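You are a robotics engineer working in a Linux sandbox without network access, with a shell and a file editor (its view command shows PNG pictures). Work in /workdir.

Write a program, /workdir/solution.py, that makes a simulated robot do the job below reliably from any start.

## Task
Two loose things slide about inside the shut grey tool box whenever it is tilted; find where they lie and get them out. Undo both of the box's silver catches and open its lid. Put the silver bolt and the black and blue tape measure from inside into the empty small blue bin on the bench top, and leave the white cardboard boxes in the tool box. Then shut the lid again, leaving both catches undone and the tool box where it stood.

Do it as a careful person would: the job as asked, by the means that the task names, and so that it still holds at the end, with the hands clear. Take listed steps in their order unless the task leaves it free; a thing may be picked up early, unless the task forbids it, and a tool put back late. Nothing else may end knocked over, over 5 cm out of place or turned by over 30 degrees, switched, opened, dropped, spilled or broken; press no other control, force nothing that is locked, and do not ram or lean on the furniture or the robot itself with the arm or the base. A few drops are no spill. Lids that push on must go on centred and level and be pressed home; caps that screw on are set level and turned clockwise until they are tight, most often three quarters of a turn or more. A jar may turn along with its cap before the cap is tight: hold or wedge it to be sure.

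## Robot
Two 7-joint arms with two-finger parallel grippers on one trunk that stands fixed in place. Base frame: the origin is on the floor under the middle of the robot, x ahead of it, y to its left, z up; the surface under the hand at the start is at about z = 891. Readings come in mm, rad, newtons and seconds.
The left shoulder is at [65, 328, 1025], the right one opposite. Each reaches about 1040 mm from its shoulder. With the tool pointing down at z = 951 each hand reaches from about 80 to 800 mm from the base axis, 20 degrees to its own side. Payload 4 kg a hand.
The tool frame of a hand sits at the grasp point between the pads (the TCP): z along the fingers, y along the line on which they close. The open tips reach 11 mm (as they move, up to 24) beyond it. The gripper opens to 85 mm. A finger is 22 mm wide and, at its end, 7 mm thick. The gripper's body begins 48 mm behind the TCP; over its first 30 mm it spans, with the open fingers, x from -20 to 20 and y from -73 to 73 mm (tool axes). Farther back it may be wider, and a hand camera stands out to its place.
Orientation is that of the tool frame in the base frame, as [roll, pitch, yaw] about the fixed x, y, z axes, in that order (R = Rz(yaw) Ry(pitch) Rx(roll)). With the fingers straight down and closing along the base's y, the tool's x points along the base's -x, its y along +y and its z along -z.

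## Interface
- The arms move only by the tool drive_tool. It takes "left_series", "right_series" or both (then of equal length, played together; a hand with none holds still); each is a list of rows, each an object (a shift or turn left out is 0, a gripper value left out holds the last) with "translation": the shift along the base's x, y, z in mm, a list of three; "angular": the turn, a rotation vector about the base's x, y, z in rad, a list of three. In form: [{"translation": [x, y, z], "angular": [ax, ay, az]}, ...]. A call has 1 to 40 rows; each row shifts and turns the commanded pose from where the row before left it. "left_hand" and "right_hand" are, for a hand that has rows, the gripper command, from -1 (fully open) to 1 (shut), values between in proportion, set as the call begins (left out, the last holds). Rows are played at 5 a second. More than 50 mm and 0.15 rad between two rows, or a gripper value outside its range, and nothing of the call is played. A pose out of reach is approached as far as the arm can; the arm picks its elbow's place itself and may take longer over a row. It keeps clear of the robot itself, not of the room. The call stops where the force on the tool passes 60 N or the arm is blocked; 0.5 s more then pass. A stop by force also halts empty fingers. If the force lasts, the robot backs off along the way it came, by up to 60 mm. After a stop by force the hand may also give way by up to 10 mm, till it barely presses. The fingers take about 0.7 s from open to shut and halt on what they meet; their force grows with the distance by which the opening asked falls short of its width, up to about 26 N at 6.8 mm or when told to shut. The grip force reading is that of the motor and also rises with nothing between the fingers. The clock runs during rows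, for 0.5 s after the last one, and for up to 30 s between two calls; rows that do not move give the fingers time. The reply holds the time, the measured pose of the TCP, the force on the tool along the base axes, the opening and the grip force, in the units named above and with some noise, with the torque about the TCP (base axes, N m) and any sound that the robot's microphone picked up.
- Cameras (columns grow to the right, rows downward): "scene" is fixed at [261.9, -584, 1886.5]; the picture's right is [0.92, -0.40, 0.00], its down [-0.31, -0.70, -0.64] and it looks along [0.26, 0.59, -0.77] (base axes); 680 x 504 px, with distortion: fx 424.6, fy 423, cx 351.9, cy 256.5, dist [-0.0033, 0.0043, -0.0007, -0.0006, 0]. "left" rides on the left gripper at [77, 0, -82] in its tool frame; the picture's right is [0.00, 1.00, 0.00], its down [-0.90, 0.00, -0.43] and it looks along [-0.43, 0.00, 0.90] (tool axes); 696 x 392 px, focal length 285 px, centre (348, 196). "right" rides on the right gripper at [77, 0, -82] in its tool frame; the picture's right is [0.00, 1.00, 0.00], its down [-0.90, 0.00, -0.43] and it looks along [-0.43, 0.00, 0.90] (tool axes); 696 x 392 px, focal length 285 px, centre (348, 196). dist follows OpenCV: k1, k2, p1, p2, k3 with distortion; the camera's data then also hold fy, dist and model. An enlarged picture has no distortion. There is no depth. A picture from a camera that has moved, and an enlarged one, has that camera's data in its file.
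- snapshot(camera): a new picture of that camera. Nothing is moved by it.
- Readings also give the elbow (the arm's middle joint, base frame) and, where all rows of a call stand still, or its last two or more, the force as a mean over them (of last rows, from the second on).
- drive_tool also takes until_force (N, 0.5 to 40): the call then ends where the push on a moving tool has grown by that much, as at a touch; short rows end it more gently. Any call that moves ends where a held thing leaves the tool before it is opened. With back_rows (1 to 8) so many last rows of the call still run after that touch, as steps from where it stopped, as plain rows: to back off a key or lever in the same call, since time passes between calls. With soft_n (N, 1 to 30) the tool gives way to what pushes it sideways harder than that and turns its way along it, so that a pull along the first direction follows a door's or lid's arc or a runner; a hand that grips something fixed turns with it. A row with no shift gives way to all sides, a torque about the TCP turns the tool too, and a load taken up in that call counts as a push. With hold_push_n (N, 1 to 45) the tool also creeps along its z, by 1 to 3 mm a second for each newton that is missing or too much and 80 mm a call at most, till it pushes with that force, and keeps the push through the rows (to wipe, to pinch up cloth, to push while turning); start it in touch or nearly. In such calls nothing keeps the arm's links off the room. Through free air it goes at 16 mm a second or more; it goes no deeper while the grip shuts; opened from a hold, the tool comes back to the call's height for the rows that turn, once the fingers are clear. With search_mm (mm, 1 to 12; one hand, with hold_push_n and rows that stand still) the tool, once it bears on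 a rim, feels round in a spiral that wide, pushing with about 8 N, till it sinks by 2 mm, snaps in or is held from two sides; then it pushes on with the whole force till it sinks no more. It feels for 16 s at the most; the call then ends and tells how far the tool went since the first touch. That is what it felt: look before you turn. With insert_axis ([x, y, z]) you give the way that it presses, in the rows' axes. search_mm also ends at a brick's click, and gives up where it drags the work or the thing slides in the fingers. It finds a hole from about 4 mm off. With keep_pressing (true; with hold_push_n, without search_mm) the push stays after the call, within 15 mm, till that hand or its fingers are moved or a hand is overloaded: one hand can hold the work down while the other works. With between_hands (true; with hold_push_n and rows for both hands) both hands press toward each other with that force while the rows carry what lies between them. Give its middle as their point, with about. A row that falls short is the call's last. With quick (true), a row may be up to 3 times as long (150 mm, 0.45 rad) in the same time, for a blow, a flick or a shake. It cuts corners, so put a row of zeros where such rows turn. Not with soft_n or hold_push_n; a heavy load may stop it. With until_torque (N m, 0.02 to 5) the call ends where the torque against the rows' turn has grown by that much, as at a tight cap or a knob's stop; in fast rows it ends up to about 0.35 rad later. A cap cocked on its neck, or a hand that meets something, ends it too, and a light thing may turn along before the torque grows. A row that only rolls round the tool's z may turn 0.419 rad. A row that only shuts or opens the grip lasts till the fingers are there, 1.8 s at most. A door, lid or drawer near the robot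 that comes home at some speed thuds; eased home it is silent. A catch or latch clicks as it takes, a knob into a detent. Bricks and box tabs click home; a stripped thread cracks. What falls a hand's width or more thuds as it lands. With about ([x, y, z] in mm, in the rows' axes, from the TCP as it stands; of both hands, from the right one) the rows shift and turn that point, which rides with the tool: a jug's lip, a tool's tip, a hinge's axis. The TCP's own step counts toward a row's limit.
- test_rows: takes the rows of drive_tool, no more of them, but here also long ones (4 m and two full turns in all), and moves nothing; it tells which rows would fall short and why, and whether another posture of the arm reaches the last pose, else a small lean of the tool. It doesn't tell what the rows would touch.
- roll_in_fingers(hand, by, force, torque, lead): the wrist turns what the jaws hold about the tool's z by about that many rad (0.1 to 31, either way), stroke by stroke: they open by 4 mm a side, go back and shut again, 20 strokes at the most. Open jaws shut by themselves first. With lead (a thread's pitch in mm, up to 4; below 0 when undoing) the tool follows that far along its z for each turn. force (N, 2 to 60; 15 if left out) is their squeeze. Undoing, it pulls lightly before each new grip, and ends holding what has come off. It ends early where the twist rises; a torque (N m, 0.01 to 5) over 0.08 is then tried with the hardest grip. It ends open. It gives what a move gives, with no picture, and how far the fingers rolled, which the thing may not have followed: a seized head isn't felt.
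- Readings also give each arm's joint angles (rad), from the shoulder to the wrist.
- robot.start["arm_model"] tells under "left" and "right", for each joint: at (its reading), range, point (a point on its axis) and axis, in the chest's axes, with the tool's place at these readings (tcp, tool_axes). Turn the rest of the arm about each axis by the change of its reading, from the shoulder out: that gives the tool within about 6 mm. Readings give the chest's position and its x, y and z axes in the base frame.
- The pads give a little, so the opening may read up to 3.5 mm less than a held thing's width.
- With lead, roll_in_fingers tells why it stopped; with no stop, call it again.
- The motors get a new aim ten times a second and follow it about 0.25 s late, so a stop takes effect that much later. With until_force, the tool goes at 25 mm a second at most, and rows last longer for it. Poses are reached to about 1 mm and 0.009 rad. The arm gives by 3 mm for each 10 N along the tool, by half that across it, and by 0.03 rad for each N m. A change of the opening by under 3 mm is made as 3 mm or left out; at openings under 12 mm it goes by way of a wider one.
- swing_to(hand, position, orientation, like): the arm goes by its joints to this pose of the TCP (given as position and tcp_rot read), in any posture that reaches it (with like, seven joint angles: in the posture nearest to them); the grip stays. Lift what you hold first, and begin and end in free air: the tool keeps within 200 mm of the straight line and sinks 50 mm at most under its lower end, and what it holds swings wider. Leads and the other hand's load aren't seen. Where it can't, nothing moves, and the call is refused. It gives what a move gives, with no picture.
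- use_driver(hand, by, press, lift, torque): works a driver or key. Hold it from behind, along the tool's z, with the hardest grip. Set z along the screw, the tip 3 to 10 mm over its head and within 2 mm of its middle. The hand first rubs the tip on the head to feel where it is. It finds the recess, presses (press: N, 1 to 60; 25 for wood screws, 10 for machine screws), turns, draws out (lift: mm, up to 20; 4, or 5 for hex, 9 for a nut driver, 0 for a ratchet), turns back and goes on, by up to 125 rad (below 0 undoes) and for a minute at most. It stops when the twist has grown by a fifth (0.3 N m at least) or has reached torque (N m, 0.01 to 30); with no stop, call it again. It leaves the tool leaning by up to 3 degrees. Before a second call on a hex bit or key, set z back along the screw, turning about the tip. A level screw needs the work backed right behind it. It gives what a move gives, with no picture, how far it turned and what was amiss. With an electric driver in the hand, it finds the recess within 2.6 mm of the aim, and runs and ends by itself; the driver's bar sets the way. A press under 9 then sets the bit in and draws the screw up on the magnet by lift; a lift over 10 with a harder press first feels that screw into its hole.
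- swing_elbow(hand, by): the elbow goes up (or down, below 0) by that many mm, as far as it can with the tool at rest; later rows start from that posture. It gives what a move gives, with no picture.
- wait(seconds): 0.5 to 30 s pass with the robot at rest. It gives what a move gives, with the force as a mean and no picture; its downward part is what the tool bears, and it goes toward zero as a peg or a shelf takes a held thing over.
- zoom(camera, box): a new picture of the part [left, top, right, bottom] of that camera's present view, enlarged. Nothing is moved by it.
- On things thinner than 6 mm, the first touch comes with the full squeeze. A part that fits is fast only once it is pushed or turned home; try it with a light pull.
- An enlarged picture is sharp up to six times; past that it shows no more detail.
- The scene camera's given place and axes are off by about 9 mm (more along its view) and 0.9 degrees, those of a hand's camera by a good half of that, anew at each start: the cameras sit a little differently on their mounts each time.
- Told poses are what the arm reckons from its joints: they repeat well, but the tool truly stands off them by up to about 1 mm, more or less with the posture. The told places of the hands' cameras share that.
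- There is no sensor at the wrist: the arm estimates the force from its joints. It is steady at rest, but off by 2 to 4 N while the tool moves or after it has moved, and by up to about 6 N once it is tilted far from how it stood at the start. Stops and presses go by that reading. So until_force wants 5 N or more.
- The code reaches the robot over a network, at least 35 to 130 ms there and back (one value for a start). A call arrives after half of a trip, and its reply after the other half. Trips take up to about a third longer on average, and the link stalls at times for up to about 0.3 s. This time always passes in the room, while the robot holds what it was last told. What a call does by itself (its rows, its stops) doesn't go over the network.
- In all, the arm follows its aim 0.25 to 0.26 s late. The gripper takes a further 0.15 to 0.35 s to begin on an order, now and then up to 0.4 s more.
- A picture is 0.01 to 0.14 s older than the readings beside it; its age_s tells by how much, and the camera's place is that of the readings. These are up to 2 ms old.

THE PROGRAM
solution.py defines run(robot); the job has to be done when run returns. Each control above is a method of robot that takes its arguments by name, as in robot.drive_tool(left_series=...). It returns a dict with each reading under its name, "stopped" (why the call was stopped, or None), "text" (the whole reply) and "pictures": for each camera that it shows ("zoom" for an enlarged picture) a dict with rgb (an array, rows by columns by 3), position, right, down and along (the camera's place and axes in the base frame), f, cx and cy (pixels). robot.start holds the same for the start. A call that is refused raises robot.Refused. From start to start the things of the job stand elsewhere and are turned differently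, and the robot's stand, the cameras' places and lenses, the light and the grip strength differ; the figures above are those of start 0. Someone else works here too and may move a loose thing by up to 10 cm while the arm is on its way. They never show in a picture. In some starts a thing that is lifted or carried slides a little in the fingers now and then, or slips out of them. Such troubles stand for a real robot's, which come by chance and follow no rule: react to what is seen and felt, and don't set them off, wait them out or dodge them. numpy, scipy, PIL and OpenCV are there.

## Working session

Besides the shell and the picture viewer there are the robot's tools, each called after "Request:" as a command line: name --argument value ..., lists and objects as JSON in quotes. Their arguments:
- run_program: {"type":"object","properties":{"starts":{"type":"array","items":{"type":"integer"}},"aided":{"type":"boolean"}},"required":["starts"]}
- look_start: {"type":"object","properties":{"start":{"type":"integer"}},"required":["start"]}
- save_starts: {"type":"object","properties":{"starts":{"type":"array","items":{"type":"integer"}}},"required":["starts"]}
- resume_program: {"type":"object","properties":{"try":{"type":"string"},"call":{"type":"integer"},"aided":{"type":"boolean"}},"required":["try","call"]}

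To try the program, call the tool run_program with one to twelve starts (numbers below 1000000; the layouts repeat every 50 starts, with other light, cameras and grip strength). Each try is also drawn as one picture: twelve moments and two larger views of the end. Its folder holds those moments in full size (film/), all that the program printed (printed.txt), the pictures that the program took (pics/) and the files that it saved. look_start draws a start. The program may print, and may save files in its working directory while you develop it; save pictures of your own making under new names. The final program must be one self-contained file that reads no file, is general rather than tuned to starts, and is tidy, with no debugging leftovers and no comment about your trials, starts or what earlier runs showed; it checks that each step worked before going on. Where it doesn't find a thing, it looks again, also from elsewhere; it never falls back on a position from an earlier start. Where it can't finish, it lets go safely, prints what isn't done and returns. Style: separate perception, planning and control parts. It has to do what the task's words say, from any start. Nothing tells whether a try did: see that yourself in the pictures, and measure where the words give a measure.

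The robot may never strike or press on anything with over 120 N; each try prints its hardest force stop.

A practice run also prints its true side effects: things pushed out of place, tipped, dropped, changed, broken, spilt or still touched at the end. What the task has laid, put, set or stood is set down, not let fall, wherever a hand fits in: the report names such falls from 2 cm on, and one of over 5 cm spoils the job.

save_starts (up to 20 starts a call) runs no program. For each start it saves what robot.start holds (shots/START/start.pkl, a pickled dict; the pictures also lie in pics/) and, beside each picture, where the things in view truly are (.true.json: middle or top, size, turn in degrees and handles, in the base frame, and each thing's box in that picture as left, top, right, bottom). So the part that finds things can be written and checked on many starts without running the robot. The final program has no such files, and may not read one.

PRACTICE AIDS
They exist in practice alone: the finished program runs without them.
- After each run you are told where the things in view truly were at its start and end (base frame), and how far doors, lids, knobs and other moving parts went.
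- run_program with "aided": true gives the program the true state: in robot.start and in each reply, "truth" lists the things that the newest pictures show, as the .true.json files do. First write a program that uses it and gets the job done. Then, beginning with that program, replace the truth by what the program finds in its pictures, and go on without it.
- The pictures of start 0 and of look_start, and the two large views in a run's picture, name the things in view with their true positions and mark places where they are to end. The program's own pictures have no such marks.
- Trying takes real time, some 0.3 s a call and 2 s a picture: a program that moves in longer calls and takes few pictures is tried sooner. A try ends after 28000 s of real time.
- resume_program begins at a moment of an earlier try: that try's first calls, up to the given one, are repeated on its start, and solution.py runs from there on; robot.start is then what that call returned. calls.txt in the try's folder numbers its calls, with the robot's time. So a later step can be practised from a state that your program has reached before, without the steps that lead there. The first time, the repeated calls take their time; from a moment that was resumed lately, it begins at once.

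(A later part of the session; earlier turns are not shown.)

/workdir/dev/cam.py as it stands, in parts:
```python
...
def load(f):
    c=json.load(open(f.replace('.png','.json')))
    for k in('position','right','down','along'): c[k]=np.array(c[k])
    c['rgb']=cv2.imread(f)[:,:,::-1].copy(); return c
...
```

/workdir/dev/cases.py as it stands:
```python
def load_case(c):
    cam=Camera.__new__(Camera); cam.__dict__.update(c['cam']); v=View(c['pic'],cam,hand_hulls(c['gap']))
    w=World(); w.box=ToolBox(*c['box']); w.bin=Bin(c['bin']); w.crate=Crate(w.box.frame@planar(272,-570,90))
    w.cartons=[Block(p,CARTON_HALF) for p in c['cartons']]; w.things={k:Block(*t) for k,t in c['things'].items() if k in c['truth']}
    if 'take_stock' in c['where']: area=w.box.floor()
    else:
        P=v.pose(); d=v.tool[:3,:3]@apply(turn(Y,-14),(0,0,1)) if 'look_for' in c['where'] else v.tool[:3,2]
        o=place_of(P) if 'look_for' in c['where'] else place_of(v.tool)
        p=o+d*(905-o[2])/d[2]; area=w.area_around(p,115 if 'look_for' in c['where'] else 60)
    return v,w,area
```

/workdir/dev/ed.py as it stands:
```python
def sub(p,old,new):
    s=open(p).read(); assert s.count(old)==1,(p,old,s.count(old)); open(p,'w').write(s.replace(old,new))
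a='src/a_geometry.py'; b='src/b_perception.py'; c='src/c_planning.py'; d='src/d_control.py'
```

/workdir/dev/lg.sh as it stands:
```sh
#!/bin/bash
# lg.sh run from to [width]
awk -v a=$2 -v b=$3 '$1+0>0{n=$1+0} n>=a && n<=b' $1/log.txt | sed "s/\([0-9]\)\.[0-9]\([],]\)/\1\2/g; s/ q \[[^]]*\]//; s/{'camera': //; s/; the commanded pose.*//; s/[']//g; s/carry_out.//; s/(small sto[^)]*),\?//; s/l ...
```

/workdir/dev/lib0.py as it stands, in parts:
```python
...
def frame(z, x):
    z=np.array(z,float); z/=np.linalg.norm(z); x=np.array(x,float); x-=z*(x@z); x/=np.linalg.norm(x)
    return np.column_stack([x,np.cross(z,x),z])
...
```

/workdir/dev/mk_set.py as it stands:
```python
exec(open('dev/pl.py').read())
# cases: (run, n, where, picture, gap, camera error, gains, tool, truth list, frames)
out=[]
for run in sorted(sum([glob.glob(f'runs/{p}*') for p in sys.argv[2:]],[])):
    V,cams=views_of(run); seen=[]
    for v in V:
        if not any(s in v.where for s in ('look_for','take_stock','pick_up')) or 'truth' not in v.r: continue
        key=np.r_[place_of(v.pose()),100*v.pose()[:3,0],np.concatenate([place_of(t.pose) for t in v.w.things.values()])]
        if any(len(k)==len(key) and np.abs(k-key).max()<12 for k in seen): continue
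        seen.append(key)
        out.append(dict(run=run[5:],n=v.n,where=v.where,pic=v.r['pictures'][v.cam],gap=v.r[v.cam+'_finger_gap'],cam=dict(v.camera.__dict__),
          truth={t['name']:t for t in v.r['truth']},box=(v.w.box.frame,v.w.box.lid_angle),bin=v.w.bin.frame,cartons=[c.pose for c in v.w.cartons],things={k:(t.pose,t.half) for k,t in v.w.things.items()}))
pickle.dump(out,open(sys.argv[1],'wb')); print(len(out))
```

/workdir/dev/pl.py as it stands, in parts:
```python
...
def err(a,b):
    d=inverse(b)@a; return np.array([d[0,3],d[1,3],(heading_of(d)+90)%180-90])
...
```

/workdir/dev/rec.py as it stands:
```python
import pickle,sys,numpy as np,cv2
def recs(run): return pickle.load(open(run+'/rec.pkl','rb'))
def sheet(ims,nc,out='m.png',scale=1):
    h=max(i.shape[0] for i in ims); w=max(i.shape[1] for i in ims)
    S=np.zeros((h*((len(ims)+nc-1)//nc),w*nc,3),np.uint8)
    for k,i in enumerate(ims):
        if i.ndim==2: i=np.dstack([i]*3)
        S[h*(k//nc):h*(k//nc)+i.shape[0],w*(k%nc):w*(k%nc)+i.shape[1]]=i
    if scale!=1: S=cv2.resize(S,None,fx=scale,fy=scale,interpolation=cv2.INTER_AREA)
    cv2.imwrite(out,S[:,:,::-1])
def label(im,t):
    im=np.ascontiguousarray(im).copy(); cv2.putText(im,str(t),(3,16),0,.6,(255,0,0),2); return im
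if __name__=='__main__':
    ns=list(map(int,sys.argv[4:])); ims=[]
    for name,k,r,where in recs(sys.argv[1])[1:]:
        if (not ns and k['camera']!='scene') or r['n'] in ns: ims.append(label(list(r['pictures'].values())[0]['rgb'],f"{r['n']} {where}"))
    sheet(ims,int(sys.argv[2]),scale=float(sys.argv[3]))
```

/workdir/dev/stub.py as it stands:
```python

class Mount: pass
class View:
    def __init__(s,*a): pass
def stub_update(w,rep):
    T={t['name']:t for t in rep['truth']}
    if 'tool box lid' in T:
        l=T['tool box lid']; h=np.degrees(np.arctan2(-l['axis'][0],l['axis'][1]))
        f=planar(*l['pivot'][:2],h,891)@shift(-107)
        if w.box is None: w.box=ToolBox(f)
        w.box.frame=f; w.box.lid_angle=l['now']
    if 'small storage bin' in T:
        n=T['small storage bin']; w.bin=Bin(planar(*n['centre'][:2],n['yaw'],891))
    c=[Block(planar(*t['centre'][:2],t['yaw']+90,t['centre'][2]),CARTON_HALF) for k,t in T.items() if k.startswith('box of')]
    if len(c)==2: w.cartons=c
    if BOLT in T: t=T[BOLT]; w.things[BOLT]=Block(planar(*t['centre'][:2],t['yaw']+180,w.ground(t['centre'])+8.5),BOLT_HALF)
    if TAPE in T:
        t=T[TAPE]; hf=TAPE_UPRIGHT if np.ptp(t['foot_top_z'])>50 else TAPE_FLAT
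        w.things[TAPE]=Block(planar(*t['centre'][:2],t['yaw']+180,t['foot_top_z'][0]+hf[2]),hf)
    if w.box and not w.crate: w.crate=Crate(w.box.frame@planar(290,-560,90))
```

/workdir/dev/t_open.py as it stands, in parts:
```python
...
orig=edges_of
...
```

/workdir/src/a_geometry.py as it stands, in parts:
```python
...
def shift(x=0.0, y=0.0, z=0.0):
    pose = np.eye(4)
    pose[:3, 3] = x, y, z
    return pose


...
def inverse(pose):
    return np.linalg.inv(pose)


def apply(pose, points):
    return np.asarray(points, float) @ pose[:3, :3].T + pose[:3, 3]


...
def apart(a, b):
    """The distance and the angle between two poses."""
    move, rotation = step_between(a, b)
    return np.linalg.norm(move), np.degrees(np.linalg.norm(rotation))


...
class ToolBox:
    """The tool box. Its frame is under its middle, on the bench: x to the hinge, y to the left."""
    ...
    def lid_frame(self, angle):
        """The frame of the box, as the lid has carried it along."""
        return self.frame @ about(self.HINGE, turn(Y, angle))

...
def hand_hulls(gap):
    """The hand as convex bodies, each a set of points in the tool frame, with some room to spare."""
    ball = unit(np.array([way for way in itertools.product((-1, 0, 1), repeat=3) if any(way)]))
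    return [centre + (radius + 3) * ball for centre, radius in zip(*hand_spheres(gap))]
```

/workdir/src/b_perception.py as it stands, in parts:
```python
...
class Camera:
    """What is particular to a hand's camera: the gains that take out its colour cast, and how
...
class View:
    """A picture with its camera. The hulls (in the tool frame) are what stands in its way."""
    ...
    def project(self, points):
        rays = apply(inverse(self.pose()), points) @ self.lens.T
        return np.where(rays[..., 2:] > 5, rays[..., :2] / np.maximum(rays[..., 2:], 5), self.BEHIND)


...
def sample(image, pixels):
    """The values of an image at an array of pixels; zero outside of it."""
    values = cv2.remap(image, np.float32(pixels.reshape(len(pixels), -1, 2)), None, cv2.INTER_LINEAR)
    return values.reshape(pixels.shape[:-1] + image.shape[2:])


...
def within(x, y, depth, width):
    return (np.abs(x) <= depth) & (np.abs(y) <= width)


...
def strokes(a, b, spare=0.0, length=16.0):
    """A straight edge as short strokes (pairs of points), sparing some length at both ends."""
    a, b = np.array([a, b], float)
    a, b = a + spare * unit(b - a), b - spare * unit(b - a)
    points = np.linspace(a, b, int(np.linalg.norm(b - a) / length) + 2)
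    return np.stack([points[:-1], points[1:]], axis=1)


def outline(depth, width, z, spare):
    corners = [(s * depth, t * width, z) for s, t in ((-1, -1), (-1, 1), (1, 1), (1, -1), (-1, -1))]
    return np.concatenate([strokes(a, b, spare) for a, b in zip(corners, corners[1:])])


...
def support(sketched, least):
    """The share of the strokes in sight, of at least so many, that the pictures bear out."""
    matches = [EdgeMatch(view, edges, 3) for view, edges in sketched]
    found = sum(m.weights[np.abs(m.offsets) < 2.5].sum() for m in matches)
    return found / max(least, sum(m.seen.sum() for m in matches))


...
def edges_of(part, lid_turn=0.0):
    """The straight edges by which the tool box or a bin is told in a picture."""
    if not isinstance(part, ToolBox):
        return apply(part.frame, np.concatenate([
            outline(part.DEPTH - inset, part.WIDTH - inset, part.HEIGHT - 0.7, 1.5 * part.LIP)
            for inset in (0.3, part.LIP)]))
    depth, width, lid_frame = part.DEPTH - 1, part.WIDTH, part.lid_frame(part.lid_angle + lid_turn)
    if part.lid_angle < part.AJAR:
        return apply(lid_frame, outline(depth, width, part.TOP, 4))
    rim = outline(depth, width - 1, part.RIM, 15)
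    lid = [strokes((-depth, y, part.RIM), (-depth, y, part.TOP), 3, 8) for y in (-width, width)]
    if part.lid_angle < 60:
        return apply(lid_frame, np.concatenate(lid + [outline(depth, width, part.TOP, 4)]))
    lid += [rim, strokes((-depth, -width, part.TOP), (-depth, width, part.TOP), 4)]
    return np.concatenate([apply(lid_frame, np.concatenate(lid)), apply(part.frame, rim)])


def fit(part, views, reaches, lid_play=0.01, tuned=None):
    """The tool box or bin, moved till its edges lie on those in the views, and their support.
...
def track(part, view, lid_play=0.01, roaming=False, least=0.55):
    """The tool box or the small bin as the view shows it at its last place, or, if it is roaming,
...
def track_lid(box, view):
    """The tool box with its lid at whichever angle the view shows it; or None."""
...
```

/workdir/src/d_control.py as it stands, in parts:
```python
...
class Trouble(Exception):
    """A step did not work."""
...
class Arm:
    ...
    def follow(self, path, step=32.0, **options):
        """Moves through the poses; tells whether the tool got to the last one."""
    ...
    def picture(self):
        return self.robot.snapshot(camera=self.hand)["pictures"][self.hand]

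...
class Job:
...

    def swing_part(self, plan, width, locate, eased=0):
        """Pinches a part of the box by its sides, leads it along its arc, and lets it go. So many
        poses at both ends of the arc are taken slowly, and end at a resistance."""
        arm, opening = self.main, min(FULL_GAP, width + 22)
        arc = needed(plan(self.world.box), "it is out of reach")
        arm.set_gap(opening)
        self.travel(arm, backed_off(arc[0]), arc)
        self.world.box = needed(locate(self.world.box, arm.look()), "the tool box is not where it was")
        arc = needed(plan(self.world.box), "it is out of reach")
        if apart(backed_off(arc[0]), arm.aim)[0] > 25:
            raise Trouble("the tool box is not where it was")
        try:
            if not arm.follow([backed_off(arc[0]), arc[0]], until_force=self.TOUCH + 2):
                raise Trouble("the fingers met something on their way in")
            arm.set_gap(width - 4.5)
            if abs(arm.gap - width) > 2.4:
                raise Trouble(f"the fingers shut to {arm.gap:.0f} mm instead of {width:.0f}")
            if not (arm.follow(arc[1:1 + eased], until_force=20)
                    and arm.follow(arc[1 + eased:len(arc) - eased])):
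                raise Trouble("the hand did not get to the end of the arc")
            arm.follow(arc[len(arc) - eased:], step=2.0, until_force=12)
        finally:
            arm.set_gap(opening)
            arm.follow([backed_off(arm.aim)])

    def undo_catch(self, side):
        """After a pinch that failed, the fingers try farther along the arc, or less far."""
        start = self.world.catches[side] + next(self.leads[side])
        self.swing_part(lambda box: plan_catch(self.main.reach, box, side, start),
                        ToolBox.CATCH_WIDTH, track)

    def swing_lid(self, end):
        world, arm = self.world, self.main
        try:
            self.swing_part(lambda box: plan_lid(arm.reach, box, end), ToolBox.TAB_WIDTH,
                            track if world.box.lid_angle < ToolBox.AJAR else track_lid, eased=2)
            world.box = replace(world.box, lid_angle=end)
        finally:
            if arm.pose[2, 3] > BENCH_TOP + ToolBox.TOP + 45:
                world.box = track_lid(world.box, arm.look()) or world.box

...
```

View /workdir/m.png

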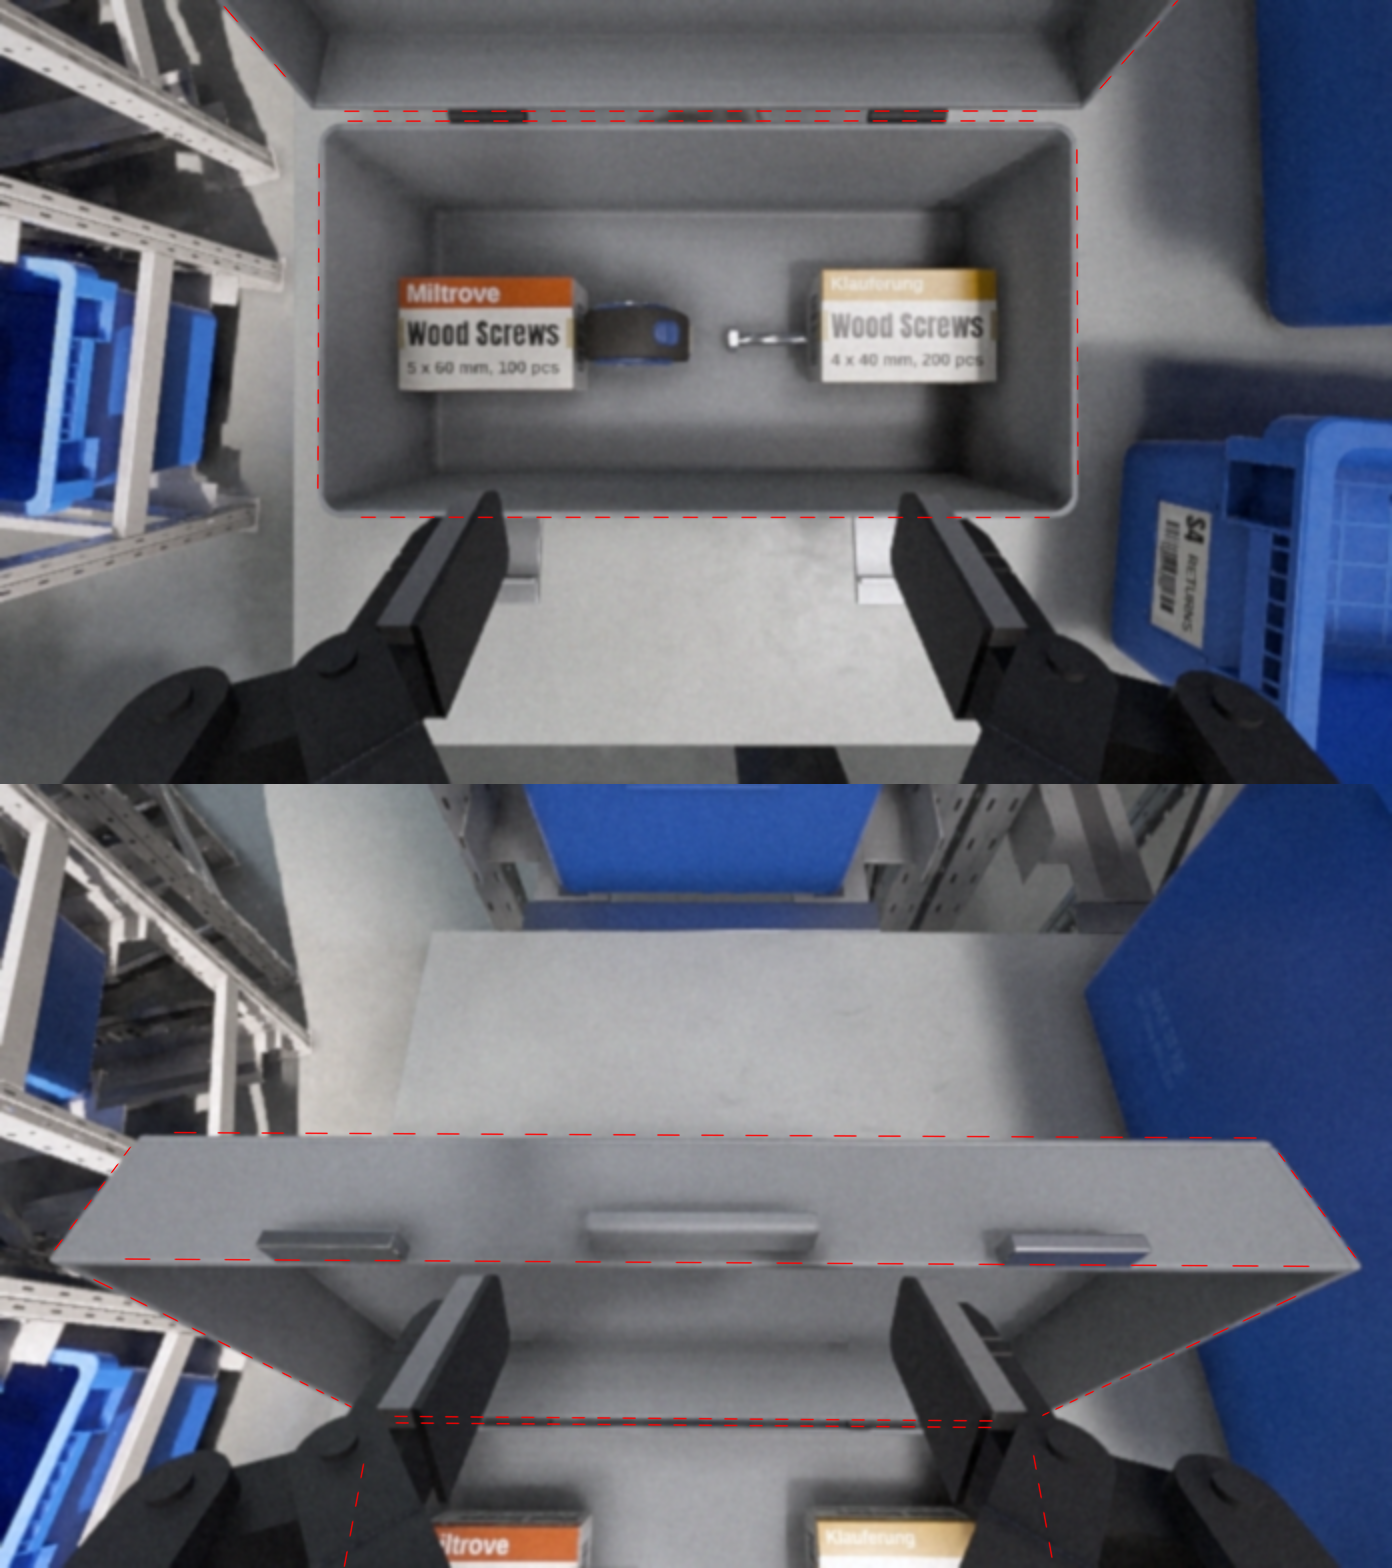

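```bash
cd /workdir && export OMP_NUM_THREADS=1 OPENBLAS_NUM_THREADS=1 && python3 - <<'EOF'
s=open('dev/t_open.py').read()
exec(s[:s.index('SH=[]')])
from collections import defaultdict
D=defaultdict(list)
ts=np.arange(-8.5,8.6,1)
for c in O:
    cam=Camera.__new__(Camera); cam.__dict__.update(c['cam']); V=[View(p,cam,hand_hulls(g)) for p,g in c['views']]
    b=ToolBox(c['first'][0],105.0); L=b.lid_frame(105)
    G={'box rear x':(b.frame,lambda t:((104+t,-180,124),(104+t,180,124))),
       'box front -x':(b.frame,lambda t:((-104-t,-70,124),(-104-t,70,124))),
       'box side y':(b.frame,lambda t:((-80,199+t,124),(80,199+t,124))),
       'box side -y':(b.frame,lambda t:((-80,-199-t,124),(80,-199-t,124))),
       'lid rear z':(L,lambda t:((104,-180,124+t),(104,180,124+t))),
       'lid front z':(L,lambda t:((-104,-180,124+t),(-104,180,124+t))),
       'lid top z':(L,lambda t:((-104,-180,174+t),(-104,180,174+t))),
       'lid side y':(L,lambda t:((20,199+t,124),(90,199+t,124))),
       'lid side -y':(L,lambda t:((20,-199-t,124),(90,-199-t,124)))}
    for i,v in enumerate(V):
        for j,(n,(F,f)) in enumerate(G.items()):
            P=np.array([np.linspace(*f(t),120) for t in ts]); px=v.project(apply(F,P)); ok=sample(v.free,px).min(0)>.99
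            if ok.sum()>5 and i: D[n,i].append(np.diff(sample(v.tones,px).mean(2)[:,ok].mean(1)))
print(' '*16,' '.join(f'{t:3d}' for t in range(-8,9)))
for k in sorted(D): print(f'{k[0]:14s}',k[1],' '.join(f'{x:3.0f}' for x in 100*np.mean(D[k],0)))
EOF
```

```text
                  -8  -7  -6  -5  -4  -3  -2  -1   0   1   2   3   4   5   6   7   8
box front -x   1   1   1   3  10  19  15   5   3   5   3   1   0   1   1   1   1   1
box rear x     1   0   0   1   5   9   3  -8 -14  -8   0   3   2  -1  -1   1   7  11
box rear x     2  -0  -0  -0  -0  -0  -1 -10 -22 -23  -9   9  23  23   9   0  -1  -1
box side -y    1   1   1   3   8  15  17  11   5   3   2   1  -0  -0  -0  -0  -0  -0
box side y     1   0   1   1   2   5   8   7   5   6   6   3   1   0   0   0   0  -1
lid front z    2   0   0   0  -0  -0   1   7  17   8  -3  -3   2   1   2   0  -1   2
lid rear z     1 -10 -11  -6   0   3   2   0  -1  -1   1   5   9   8   2  -2  -2  -1
lid rear z     2  -0   0  -5 -16 -24 -17  -0  17  25  16   3  -1  -1  -0  -0  -0  -1
lid side -y    1   1   2   3   7  12  14   9   2  -3  -4  -3  -1  -1  -1  -1  -1  -1
lid side -y    2   4   5   6   6   6   5   3   1  -0  -1  -2  -2  -2  -2  -2  -1  -1
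lid side y     1   1   1   2   3   6   7   6   5   5   4   1  -2  -2  -3  -3  -3  -3
lid side y     2   2   3   4   4   5   5   6   6   5   5   4   3   2   1   1   0   0
lid top z      2  -0  -0  -0  -1   1   2  -3  -5  -3  -2  -0   0   0   0   0   0   0
```

```bash
cd /workdir && export OMP_NUM_THREADS=1 OPENBLAS_NUM_THREADS=1 && cat > dev/t_open2.py <<'EOF'
s=open('dev/t_open.py').read()
exec(s[:s.index('SH=[]')])
def variant(lidrear,boxrear,lw):
    def e(part,lid_turn=0.0):
        if not isinstance(part,ToolBox) or part.lid_angle<60: return orig(part,lid_turn)
        depth,width,lf=part.DEPTH-1,part.WIDTH,part.lid_frame(part.lid_angle+lid_turn)
        rim=outline(depth,width-lw,part.RIM,15); mouth=outline(part.DEPTH-4,width-4,part.RIM,15)
        lid=[strokes((-depth,y,part.RIM),(-depth,y,part.TOP),3,8) for y in (-width,width)]
        lid+=[rim if lidrear else rim[rim[:,0,0]<depth],strokes((-depth,-width,part.TOP),(-depth,width,part.TOP),4)]
        return np.concatenate([apply(lf,np.concatenate(lid)),apply(part.frame,mouth if boxrear else mouth[mouth[:,0,0]<100])])
    return e
for kind in ((0,0,1),(1,0,1),(1,1,1),(0,1,1),(1,0,2.5)):
    edges_of=variant(*kind); S=[]; E=[]
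    for c in O:
        cam=Camera.__new__(Camera); cam.__dict__.update(c['cam']); V=[View(p,cam,hand_hulls(g)) for p,g in c['views']]
        ref=ToolBox(c['shut'],105.0); b=track_lid(ref,V[0]); row=[support([(V[0],edges_of(b))],15)]
        b=track(b,V[1],1.0); row.append(support([(V[1],edges_of(b))],15))
        b=track_lid(b,V[2]); row.append(support([(V[2],edges_of(b))],15)); S.append(row)
        row=[]
        for dx in (-4,0,4):
            b=replace(ref,frame=ref.frame@shift(dx))
            for _ in range(3): b=track(b,V[1],1.0)
            row.append(err(b.frame,ref.frame)[0])
            b=track_lid(b,V[2]); row.append(err(b.frame,ref.frame)[0])
        E.append(row+[b.lid_angle])
    print(kind,np.min(S,0),np.mean(S,0),np.mean(E,0),np.std(E,0))
EOF
python3 dev/t_open2.py
```

```text
(0, 0, 1) [0.91 0.96 0.88] [0.96 0.98 0.95] [  0.59   1.     0.58   1.01   0.58   1.   104.44] [0.6  0.89 0.59 0.87 0.58 0.89 0.23]
(1, 0, 1) [0.9  0.94 0.89] [0.96 0.98 0.96] [ -4.82  -0.63   1.06  -0.03   1.34  -0.03 104.76] [2.59 1.69 0.65 0.58 0.77 0.58 0.16]
(1, 1, 1) [0.86 0.93 0.81] [0.96 0.98 0.95] [  1.82   1.45   1.82   1.45   1.83   1.45 104.27] [0.57 1.11 0.57 1.11 0.57 1.11 0.28]
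(0, 1, 1) [0.87 0.94 0.86] [0.95 0.98 0.94] [  0.83   2.29   1.34   2.29   1.54   2.29 103.99] [1.19 0.59 0.87 0.59 0.72 0.59 0.11]
(1, 0, 2.5) [0.89 0.97 0.91] [0.96 0.98 0.96] [ -4.52  -0.89   1.05  -0.04   1.1   -0.04 104.73] [2.68 1.59 0.59 0.57 0.68 0.57 0.15]
```

```bash
cd /workdir && grep -H "lid" runs/019*/printed.txt runs/02[123]*/printed.txt | cut -c1-200; for r in 023_start506 023_start508 022_start418; do grep "swing_lid" runs/$r/log.txt | tail -16 | sed 's/ q \[[^]]*\]//; s/carry_out.swing_lid.//' | grep -v picture | cut -c1-190; echo; done
```

```text
runs/023_start533/printed.txt:While trying to shut the lid: the hand did not get to the end of the arc.
runs/023_start547/printed.txt:Stopped: the pictures do not show the bolt. Not done: put the bolt into the bin; shut the lid; see that the left catch is still undone; see that the right catch is still 
55 swing_part/follow l t 95.7 [528.0, 150.0, 1053.4] F [-3.0, -1.1, -0.2] gap 70.1 16.4 
56 swing_part/follow l t 102.3 [771.4, 150.7, 1242.6] F [-0.7, -1.2, -8.2] gap 70.1 15.7 
57 swing_part/follow l t 105.5 [795.2, 150.7, 1239.0] F [-4.4, 0.3, -13.3] gap 70.1 16.3 
58 swing_part/set_gap l t 107.1 [794.6, 150.9, 1245.0] F [0.3, 1.3, 1.5] gap 85.1 0.1 
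59 swing_part/follow l t 108.3 [762.4, 150.7, 1275.5] F [-0.2, 1.5, 1.5] gap 85.1 0.1 
156 swing_part/set_gap l t 349.8 [580.5, 153.8, 1196.9] F [0.5, 0.1, 0.8] gap 85.1 0.0 
158 swing_part/travel/follow l t 352.7 [785.1, 152.5, 1269.1] F [-1.2, 1.7, 1.9] gap 85.1 0.0 
160 swing_part/follow l t 356.2 [815.3, 150.1, 1238.1] F [-0.8, 2.3, 1.9] gap 85.1 0.0 
161 swing_part/set_gap l t 357.4 [815.1, 150.5, 1238.4] F [-1.5, 4.6, 1.9] gap 70.1 15.4 
162 swing_part/follow l t 359.1 [792.6, 150.4, 1243.8] F [3.4, 2.7, 0.1] gap 70.1 15.9 
163 swing_part/follow l t 366.1 [526.4, 149.7, 1053.5] F [0.4, 4.1, -0.6] gap 70.1 16.1 
164 swing_part/follow l t 369.3 [524.7, 149.6, 1038.7] F [-0.9, 1.8, 0.7] gap 70.1 15.8 ["stopped in row 13 (left hand): the force on the tool changed by as much as was asked; the commanded 
165 swing_part/set_gap l t 370.5 [524.7, 149.6, 1038.8] F [-1.0, 1.1, 1.7] gap 85.1 0.1 
166 swing_part/follow l t 371.7 [496.9, 149.7, 1074.1] F [-0.8, 1.2, 0.7] gap 85.1 0.1 

55 swing_part/follow l t 94.5 [476.4, 149.7, 1053.7] F [-2.2, 2.8, -3.1] gap 70.0 11.6 
56 swing_part/follow l t 101.1 [722.3, 150.0, 1245.7] F [-0.1, 2.8, -3.1] gap 70.0 11.0 
57 swing_part/follow l t 104.3 [744.9, 149.7, 1242.2] F [-0.1, 2.7, -5.4] gap 70.0 10.6 
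58 swing_part/set_gap l t 105.9 [744.8, 149.6, 1242.4] F [-0.9, 0.3, -0.8] gap 84.8 0.0 
59 swing_part/follow l t 107.0 [716.4, 148.6, 1281.3] F [0.1, 0.2, -0.6] gap 84.8 0.1 
132 swing_part/set_gap l t 299.9 [528.2, 148.5, 1196.6] F [0.3, 0.3, 0.3] gap 84.8 0.1 
134 swing_part/travel/follow l t 302.8 [735.7, 150.0, 1269.6] F [-1.7, -0.8, 0.5] gap 84.8 0.0 
136 swing_part/follow l t 306.2 [765.3, 147.8, 1238.6] F [-0.6, -0.2, 0.0] gap 84.8 0.0 
137 swing_part/set_gap l t 308.0 [765.1, 149.7, 1238.8] F [-1.0, 3.2, -0.5] gap 70.0 10.8 
138 swing_part/follow l t 309.7 [744.1, 149.9, 1244.0] F [1.4, 1.7, 0.0] gap 70.0 10.5 
139 swing_part/follow l t 316.9 [476.8, 148.8, 1052.7] F [3.8, 1.0, -2.6] gap 70.0 10.2 
140 swing_part/follow l t 320.0 [474.9, 148.7, 1037.0] F [0.2, 1.7, 8.3] gap 70.0 10.6 
141 swing_part/set_gap l t 321.6 [474.8, 148.7, 1037.0] F [-1.1, -0.6, 0.5] gap 84.8 0.0 
142 swing_part/follow l t 322.8 [446.3, 148.0, 1067.2] F [-0.5, 0.2, -0.8] gap 84.8 0.1 

52 swing_part/follow l t 92.3 [477.1, 200.7, 1053.8] F [-0.4, -3.2, -2.8] gap 70.1 15.5 
53 swing_part/follow l t 99.0 [722.1, 200.4, 1245.7] F [0.9, -3.9, -2.4] gap 70.1 15.4 
54 swing_part/follow l t 102.2 [745.2, 200.5, 1242.1] F [-0.8, -3.3, -4.7] gap 70.1 14.9 
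55 swing_part/set_gap l t 104.1 [744.8, 200.7, 1242.1] F [-0.9, -0.7, -0.3] gap 85.1 0.1 
56 swing_part/follow l t 105.4 [717.1, 202.1, 1281.7] F [1.4, -1.1, -0.9] gap 85.1 0.0 
130 swing_part/set_gap l t 247.0 [528.8, 201.7, 1198.6] F [-0.9, 1.1, -1.8] gap 85.1 0.0 
132 swing_part/travel/follow l t 249.9 [741.8, 203.5, 1276.0] F [-0.8, -0.7, -1.6] gap 85.1 0.1 
134 swing_part/follow l t 253.5 [765.6, 200.8, 1240.6] F [2.4, -0.1, -1.0] gap 85.1 0.1 
135 swing_part/set_gap l t 254.7 [765.4, 200.3, 1241.6] F [3.2, -1.7, -1.1] gap 70.1 15.4 
136 swing_part/follow l t 256.5 [742.5, 200.3, 1247.1] F [2.6, -2.4, -0.6] gap 70.1 15.4 
137 swing_part/follow l t 263.5 [476.7, 200.6, 1055.7] F [5.4, -2.5, -4.2] gap 70.1 15.2 
138 swing_part/follow l t 266.8 [474.6, 200.7, 1036.2] F [3.2, 0.8, 5.0] gap 70.1 16.6 
139 swing_part/set_gap l t 268.4 [474.5, 200.7, 1036.2] F [1.3, -0.4, -0.7] gap 85.1 0.1 
140 swing_part/follow l t 269.6 [445.1, 200.5, 1068.3] F [0.8, 1.6, -2.1] gap 85.1 0.1 
```

```bash
cd /workdir && python3 - <<'EOF'
exec(open('dev/ed.py').read())
sub(b,'''    rim = outline(depth, width - 1, part.RIM, 15)
    lid = [strokes((-depth, y, part.RIM), (-depth, y, part.TOP), 3, 8) for y in (-width, width)]
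    if part.lid_angle < 60:
        return apply(lid_frame, np.concatenate(lid + [outline(depth, width, part.TOP, 4)]))
    lid += [rim, strokes((-depth, -width, part.TOP), (-depth, width, part.TOP), 4)]
    return np.concatenate([apply(lid_frame, np.concatenate(lid)), apply(part.frame, rim)])
''','''    lid = [strokes((-depth, y, part.RIM), (-depth, y, part.TOP), 3, 8) for y in (-width, width)]
    if part.lid_angle < 60:
        return apply(lid_frame, np.concatenate(lid + [outline(depth, width, part.TOP, 4)]))
    lid += [outline(depth, width - 2, part.RIM, 15, sides=3),
            strokes((-depth, -width, part.TOP), (-depth, width, part.TOP), 4)]
    mouth = outline(depth - part.WALL, width - 1 - part.WALL, part.RIM, 15, sides=3)
    return np.concatenate([apply(lid_frame, np.concatenate(lid)), apply(part.frame, mouth)])
''')
sub(b,'''def outline(depth, width, z, spare):
    corners = [(s * depth, t * width, z) for s, t in ((-1, -1), (-1, 1), (1, 1), (1, -1), (-1, -1))]
    return np.concatenate([strokes(a, b, spare) for a, b in zip(corners, corners[1:])])
''','''def outline(depth, width, z, spare, sides=4):
    """The strokes around a level rectangle. The side toward x is the last one."""
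    corners = [(s * depth, t * width, z) for s, t in ((1, -1), (-1, -1), (-1, 1), (1, 1), (1, -1))]
    return np.concatenate([strokes(a, b, spare) for a, b in zip(corners[:sides], corners[1:])])
''')
sub(b,'''    """The straight edges by which the tool box or a bin is told in a picture."""''','''    """The straight edges by which the tool box or a bin is told in a picture. Those along the
    open hinge are left out: they lie too close together to be told apart."""''')
sub(d,'''    def swing_part(self, plan, width, locate, eased=0):
        """Pinches a part of the box by its sides, leads it along its arc, and lets it go. So many
        poses at both ends of the arc are taken slowly, and end at a resistance."""
''','''    def swing_part(self, plan, width, locate, lead):
        """Pinches a part of the box by its sides, leads it along its arc, and lets it go."""
''')
sub(d,'''            if not (arm.follow(arc[1:1 + eased], until_force=20)
                    and arm.follow(arc[1 + eased:len(arc) - eased])):
                raise Trouble("the hand did not get to the end of the arc")
            arm.follow(arc[len(arc) - eased:], step=2.0, until_force=12)
''','''            if not lead(arc):
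                raise Trouble("the hand did not get to the end of the arc")
''')
sub(d,'''                        ToolBox.CATCH_WIDTH, track)

''','''                        ToolBox.CATCH_WIDTH, track, self.main.follow)

    def lead_lid(self, arc):
        """Both ends of the arc are taken slowly and end at a resistance, and so is all of it after
        a stop. A lid that does not get to the end is led back, so that it does not fall."""
        def progress():
            return np.argmin([apart(pose, arm.pose)[0] for pose in arc])

        arm = self.main
        if arm.follow(arc[1:3], until_force=20):
            arm.follow(arc[3:-3])
            arm.follow(arc[progress() + 1:], step=2.0, until_force=12)
        if progress() >= max(1, len(arc) - 3):
            return True
        arm.follow(arc[progress()::-1], until_force=20)
        return False

''')
sub(d,'''else track_lid, eased=2)''','''else track_lid, self.lead_lid)''')
EOF
python3 dev/rec.py runs/023_start547 2 1 84 96 103 124; dev/lg.sh runs/023_start547 70 86 200
```

```text
71 move/pick_up/TRAVEL l t 129.9 [602, 148, 1126] F [1, 0, -1] gap 42.2 0.1 
72 move/pick_up/travel/raise_elbow l t 131.6 [602, 148, 1126] F [1, 0, -1] gap 42.2 0.0 [left hand out of reach, approached as far as the arm can: row 1]
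73 move/pick_up/TRAVEL l t 137.6 [602, 148, 996] F [2, 0, -0] gap 42.2 0.0 
74 move/pick_up/PIC left} [(bolt, [600, 150, 904], -90, 0),  (tape meas, [599, 242, 928], -90, 1)]
bolt 0.82 [602. 170. 895.]
75 move/pick_up/follow l t 141.6 [602, 148, 921] F [0, 0, -0] gap 42.2 0.1 
76 move/pick_up/set_gap l t 143.5 [602, 148, 922] F [-0, 0, 0] gap 9.6 22.7 
77 move/pick_up/follow l t 147.7 [410, 149, 1130] F [1, -0, -1] gap 9.6 23.3 
79 move/set_down/hover/TRAVEL l t 149.4 [425, 16, 1130] F [1, 0, 0] gap 0.0 18.4 [heard: thud, stopped in row 6 (left hand): the held thing left the tool
80 let_go/release/set_gap l t 150.6 [425, 16, 1130] F [1, -0, -0] gap 26.1 0.0 
82 is_in_bin/find/look_for/TRAVEL l t 152.4 [426, 71, 1128] F [2, -0, -0] gap 26.1 0.0 
83 is_in_bin/find/look_for/TRAVEL l t 155.1 [425, 71, 1081] F [1, -0, 0] gap 26.1 0.2 
84 is_in_bin/find/look_for/PIC left} [(bolt, [426, -17, 919], 177, 94),  (tape meas, [599, 242, 928], -90, 1)]
bolt 0.52 [416.  -6. 891.]
86 is_in_bin/find/look_for/TRAVEL l t 157.2 [470, 63, 1128] F [0, 0, -1] gap 26.1 0.1 
```

View /workdir/m.png

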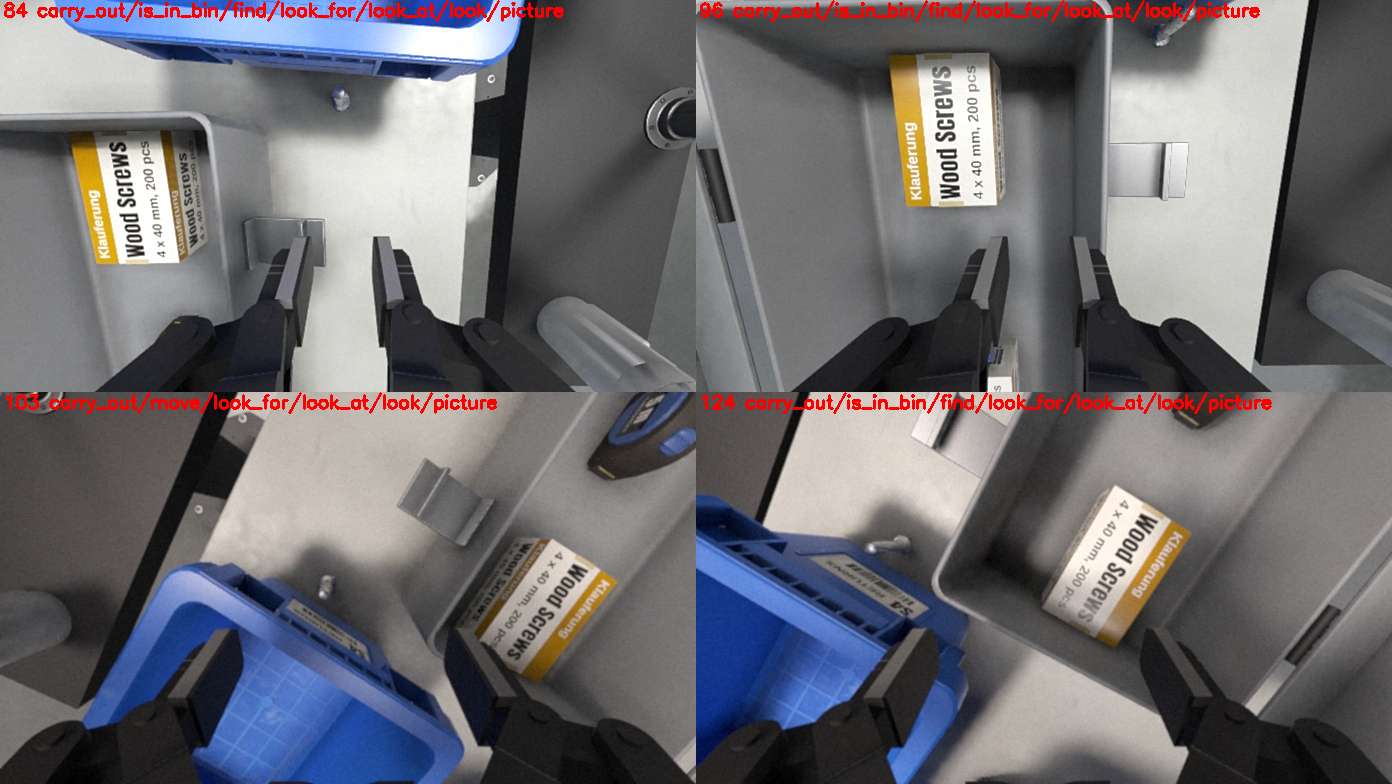

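```bash
cd /workdir && export OMP_NUM_THREADS=1 OPENBLAS_NUM_THREADS=1 && python3 dev/mk_set.py dev/set23.pkl 023 && cat dev/t_find.py && sed -n '/def stub_update/,$p' dev/stub.py && cat dev/mk_put.py dev/x_drop.py
```

```text
164
# t_find.py set.pkl tape|bolt k [override.py]
exec(open('dev/pl.py').read()); exec(open('dev/cases.py').read()); cv2.setNumThreads(1)
if len(sys.argv)>4: exec(open(sys.argv[4]).read())
NAME=TAPE if sys.argv[2]=='tape' else BOLT
_search=Plane.search; AV=[None]; LAST=[]
def search(self,*a,**k):
    if AV[0] is not None: self.allowed=self.allowed&(np.linalg.norm(self.points[...,:2]-AV[0][:2],axis=2)>(75 if NAME==TAPE else 50))
    r=_search(self,*a,**k); search.last=r; return r
Plane.search=search
def note(*a): LAST.append((search.last[1],search.last[0]))
def go(v,w,area,avoid):
    AV[0]=avoid; LAST.clear(); find_thing(v,w,NAME,area)
    return max([(s,i,p) for i,(s,p) in enumerate(LAST) if p is not None],key=lambda o:o[0],default=None)
def one(c):
    v,w,area=load_case(c); t=c['truth'].get(NAME); p=np.array(t['centre']) if t else place_of(c['things'][NAME][0]) if NAME in c['things'] else None
    inside=t is not None and within(*apply(inverse(area[0]),p)[:2],area[1],area[2])
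    hid=0
    if inside:
        pts=apply(planar(*p[:2],t['yaw'],p[2]+4),[[(x,0,0) for x in np.linspace(-28,28,9)]]); h=sample(v.free,v.project(pts))<.5
        for b in w.obstacles(but=NAME): h|=b.hides(place_of(v.pose()),pts,0)
        hid=h.mean()
    kind='close' if 'pick_up/look/' in c['where'] else 'stock' if 'take_stock' in c['where'] else 'look'
    return (c['run'][:3]+':'+c['run'][9:]+':'+str(c['n']),kind,t,hid,go(v,w,area,None) if inside else None,go(v,w,area,p) if kind!='close' else None)
import multiprocessing as mp
C=sum([pickle.load(open(f,'rb')) for f in sys.argv[1].split(',')],[])
with mp.Pool(2) as Pl: R=Pl.map(one,C,4)
P=[];N=[];k=int(sys.argv[3])
for key,kind,t,hid,pos,neg in R:
    if pos and hid<0.25:
        s,i,pose=pos; ok=NAME==BOLT or i==(np.ptp(t['foot_top_z'])<50)
        P.append((round(s,2),key,kind,ok,round(np.linalg.norm(pose[:2,3]-t['centre'][:2]),1),round((heading_of(pose)-t['yaw']+90)%180-90)))
    if neg: N.append((round(neg[0],2),key+':%d:%d'%tuple(neg[2][:2,3]),kind))
P.sort(); N.sort(reverse=True)
print(len(P),'pos',np.percentile([p[0] for p in P],[0,2,10,50,90]),'err',np.percentile([p[4] for p in P],[50,90,98]),len(N),'neg',np.percentile([p[0] for p in N],[50,90,98,100]))
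for p in P[:k]+[p for p in P[k:] if not p[3] or p[4]>8 or abs(p[5])>8]: print(*p)
print(*[' '.join(map(str,p)) for p in N[:k]],sep='; ')
def stub_update(w,rep):
    T={t['name']:t for t in rep['truth']}
    if 'tool box lid' in T:
        l=T['tool box lid']; h=np.degrees(np.arctan2(-l['axis'][0],l['axis'][1]))
        f=planar(*l['pivot'][:2],h,891)@shift(-107)
        if w.box is None: w.box=ToolBox(f)
        w.box.frame=f; w.box.lid_angle=l['now']
    if 'small storage bin' in T:
        n=T['small storage bin']; w.bin=Bin(planar(*n['centre'][:2],n['yaw'],891))
    c=[Block(planar(*t['centre'][:2],t['yaw']+90,t['centre'][2]),CARTON_HALF) for k,t in T.items() if k.startswith('box of')]
    if len(c)==2: w.cartons=c
    if BOLT in T: t=T[BOLT]; w.things[BOLT]=Block(planar(*t['centre'][:2],t['yaw']+180,w.ground(t['centre'])+8.5),BOLT_HALF)
    if TAPE in T:
        t=T[TAPE]; hf=TAPE_UPRIGHT if np.ptp(t['foot_top_z'])>50 else TAPE_FLAT
        w.things[TAPE]=Block(planar(*t['centre'][:2],t['yaw']+180,t['foot_top_z'][0]+hf[2]),hf)
    if w.box and not w.crate: w.crate=Crate(w.box.frame@planar(290,-560,90))
# mk_put.py layout:name:x:y:z:turn[:lean] ...  -> dev/x_put.py
exec(open('dev/t_plan.py').read().split("def desc")[0])
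T={}
for a in sys.argv[1:]:
    f=a.split(':'); w,_=layout(int(f[0])%50); T.setdefault(tuple(np.r_[w.bin.frame[:2,3],w.box.frame[:2,3]].round().tolist()),{})[{'b':BOLT,'t':TAPE}[f[1]]]=[float(x) for x in f[2:]]+[0]*(7-len(f))
open('dev/x_put.py','w').write(f'''

# ---------------- development only: drops a thing at a chosen place ----------------
_T={T!r}
_plain_set_down = Job.set_down
def _put(self, arm, to_bin):
    w=self.world; key=min(_T,key=lambda k:np.linalg.norm(k-np.r_[w.bin.frame[:2,3],w.box.frame[:2,3]]))
    c=_T[key].pop(arm.grasp.name,None)
    if c is None: return _plain_set_down(self, arm, to_bin)
    held=arm.aim@arm.grasp.load.pose
    h=heading_of(inverse(w.box.frame)@held)+c[3]
    goal=w.box.frame@planar(c[0],c[1],h,c[2])@turn(X,c[4])@inverse(arm.grasp.load.pose)
    goal=arm.reach.eased(goal)
    up=arm.reach.eased(shift(z=max(0,1085-goal[2,3]))@goal)
    arm.follow([up]); arm.follow([goal],until_force=8)
    note('INJECT',arm.grasp.name,c)
    arm.set_gap(min(85,arm.grasp.width+(8 if arm.grasp.name==BOLT else 40))); g=arm.grasp; arm.grasp=None
    arm.follow([up]); arm.set_gap(0); arm.grasp=g
    raise Trouble('injected drop of the '+g.name)
Job.set_down=_put
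''')


# ---------------- development only: opens the fingers once per thing during the carry ----------------
_plain_drive = Arm._drive
_dropped = {}
def _dropping_drive(self, path, **options):
    import sys
    f = sys._getframe(1); names = []
    while f: names.append(f.f_code.co_name); f = f.f_back
    _seed = int(np.sum(self.robot.start['pictures']['left']['rgb']))
    if self.grasp and ('hover' if (_seed >> len(self.grasp.name) % 5) % 3 else 'pick_up') in names and len(path) > 4 and _dropped.get(self.grasp.name, 0) < 1:
        _dropped[self.grasp.name] = _dropped.get(self.grasp.name, 0) + 1
        rng = np.random.default_rng(int(np.sum(self.robot.start['pictures']['left']['rgb'])) + len(_dropped))
        k = int(rng.integers(0, int(0.85 * len(path))))
        if k: _plain_drive(self, path[:k], **options)
        note('INJECT', self.grasp.name, k, len(path), place_of(self.pose).round())
        _plain_drive(self, [], **{self.hand + '_hand': 1 - 2 * (self.grasp.width + 8) / 85})
        _plain_drive(self, [], **{self.hand + '_hand': 1.0})
        return False
    return _plain_drive(self, path, **options)
Arm._drive = _dropping_drive
```

```bash
cd /workdir && export OMP_NUM_THREADS=1 OPENBLAS_NUM_THREADS=1 && cat > dev/show_st.py <<'EOF'
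exec(open('dev/pl.py').read()); exec(open('dev/cases.py').read())
C=[c for c in pickle.load(open(sys.argv[1],'rb')) if BOLT in c['truth'] and c['truth'][BOLT]['tilt']>60]
ims=[]
for c in C:
    v,w,area=load_case(c); t=c['truth'][BOLT]; u=v.project(np.array(t['centre']))
    im=cv2.getRectSubPix(v.rgb.clip(0,255).astype(np.uint8),(110,110),tuple(map(float,u)))
    ims.append(label(cv2.resize(im,None,fx=2,fy=2),f"{c['n']} {int(within(*apply(inverse(area[0]),t['centre'])[:2],area[1],area[2]))}"))
print(len(C),t); sheet(ims,7)
EOF
python3 dev/show_st.py dev/set23.pkl
```

```text
34 {'name': 'bolt', 'centre': [426.0, -17.0, 919.0], 'size': [58.0, 20.0, 17.0], 'yaw': 177.0, 'tilt': 94, 'foot_top_z': [890.0, 949.0]}
```

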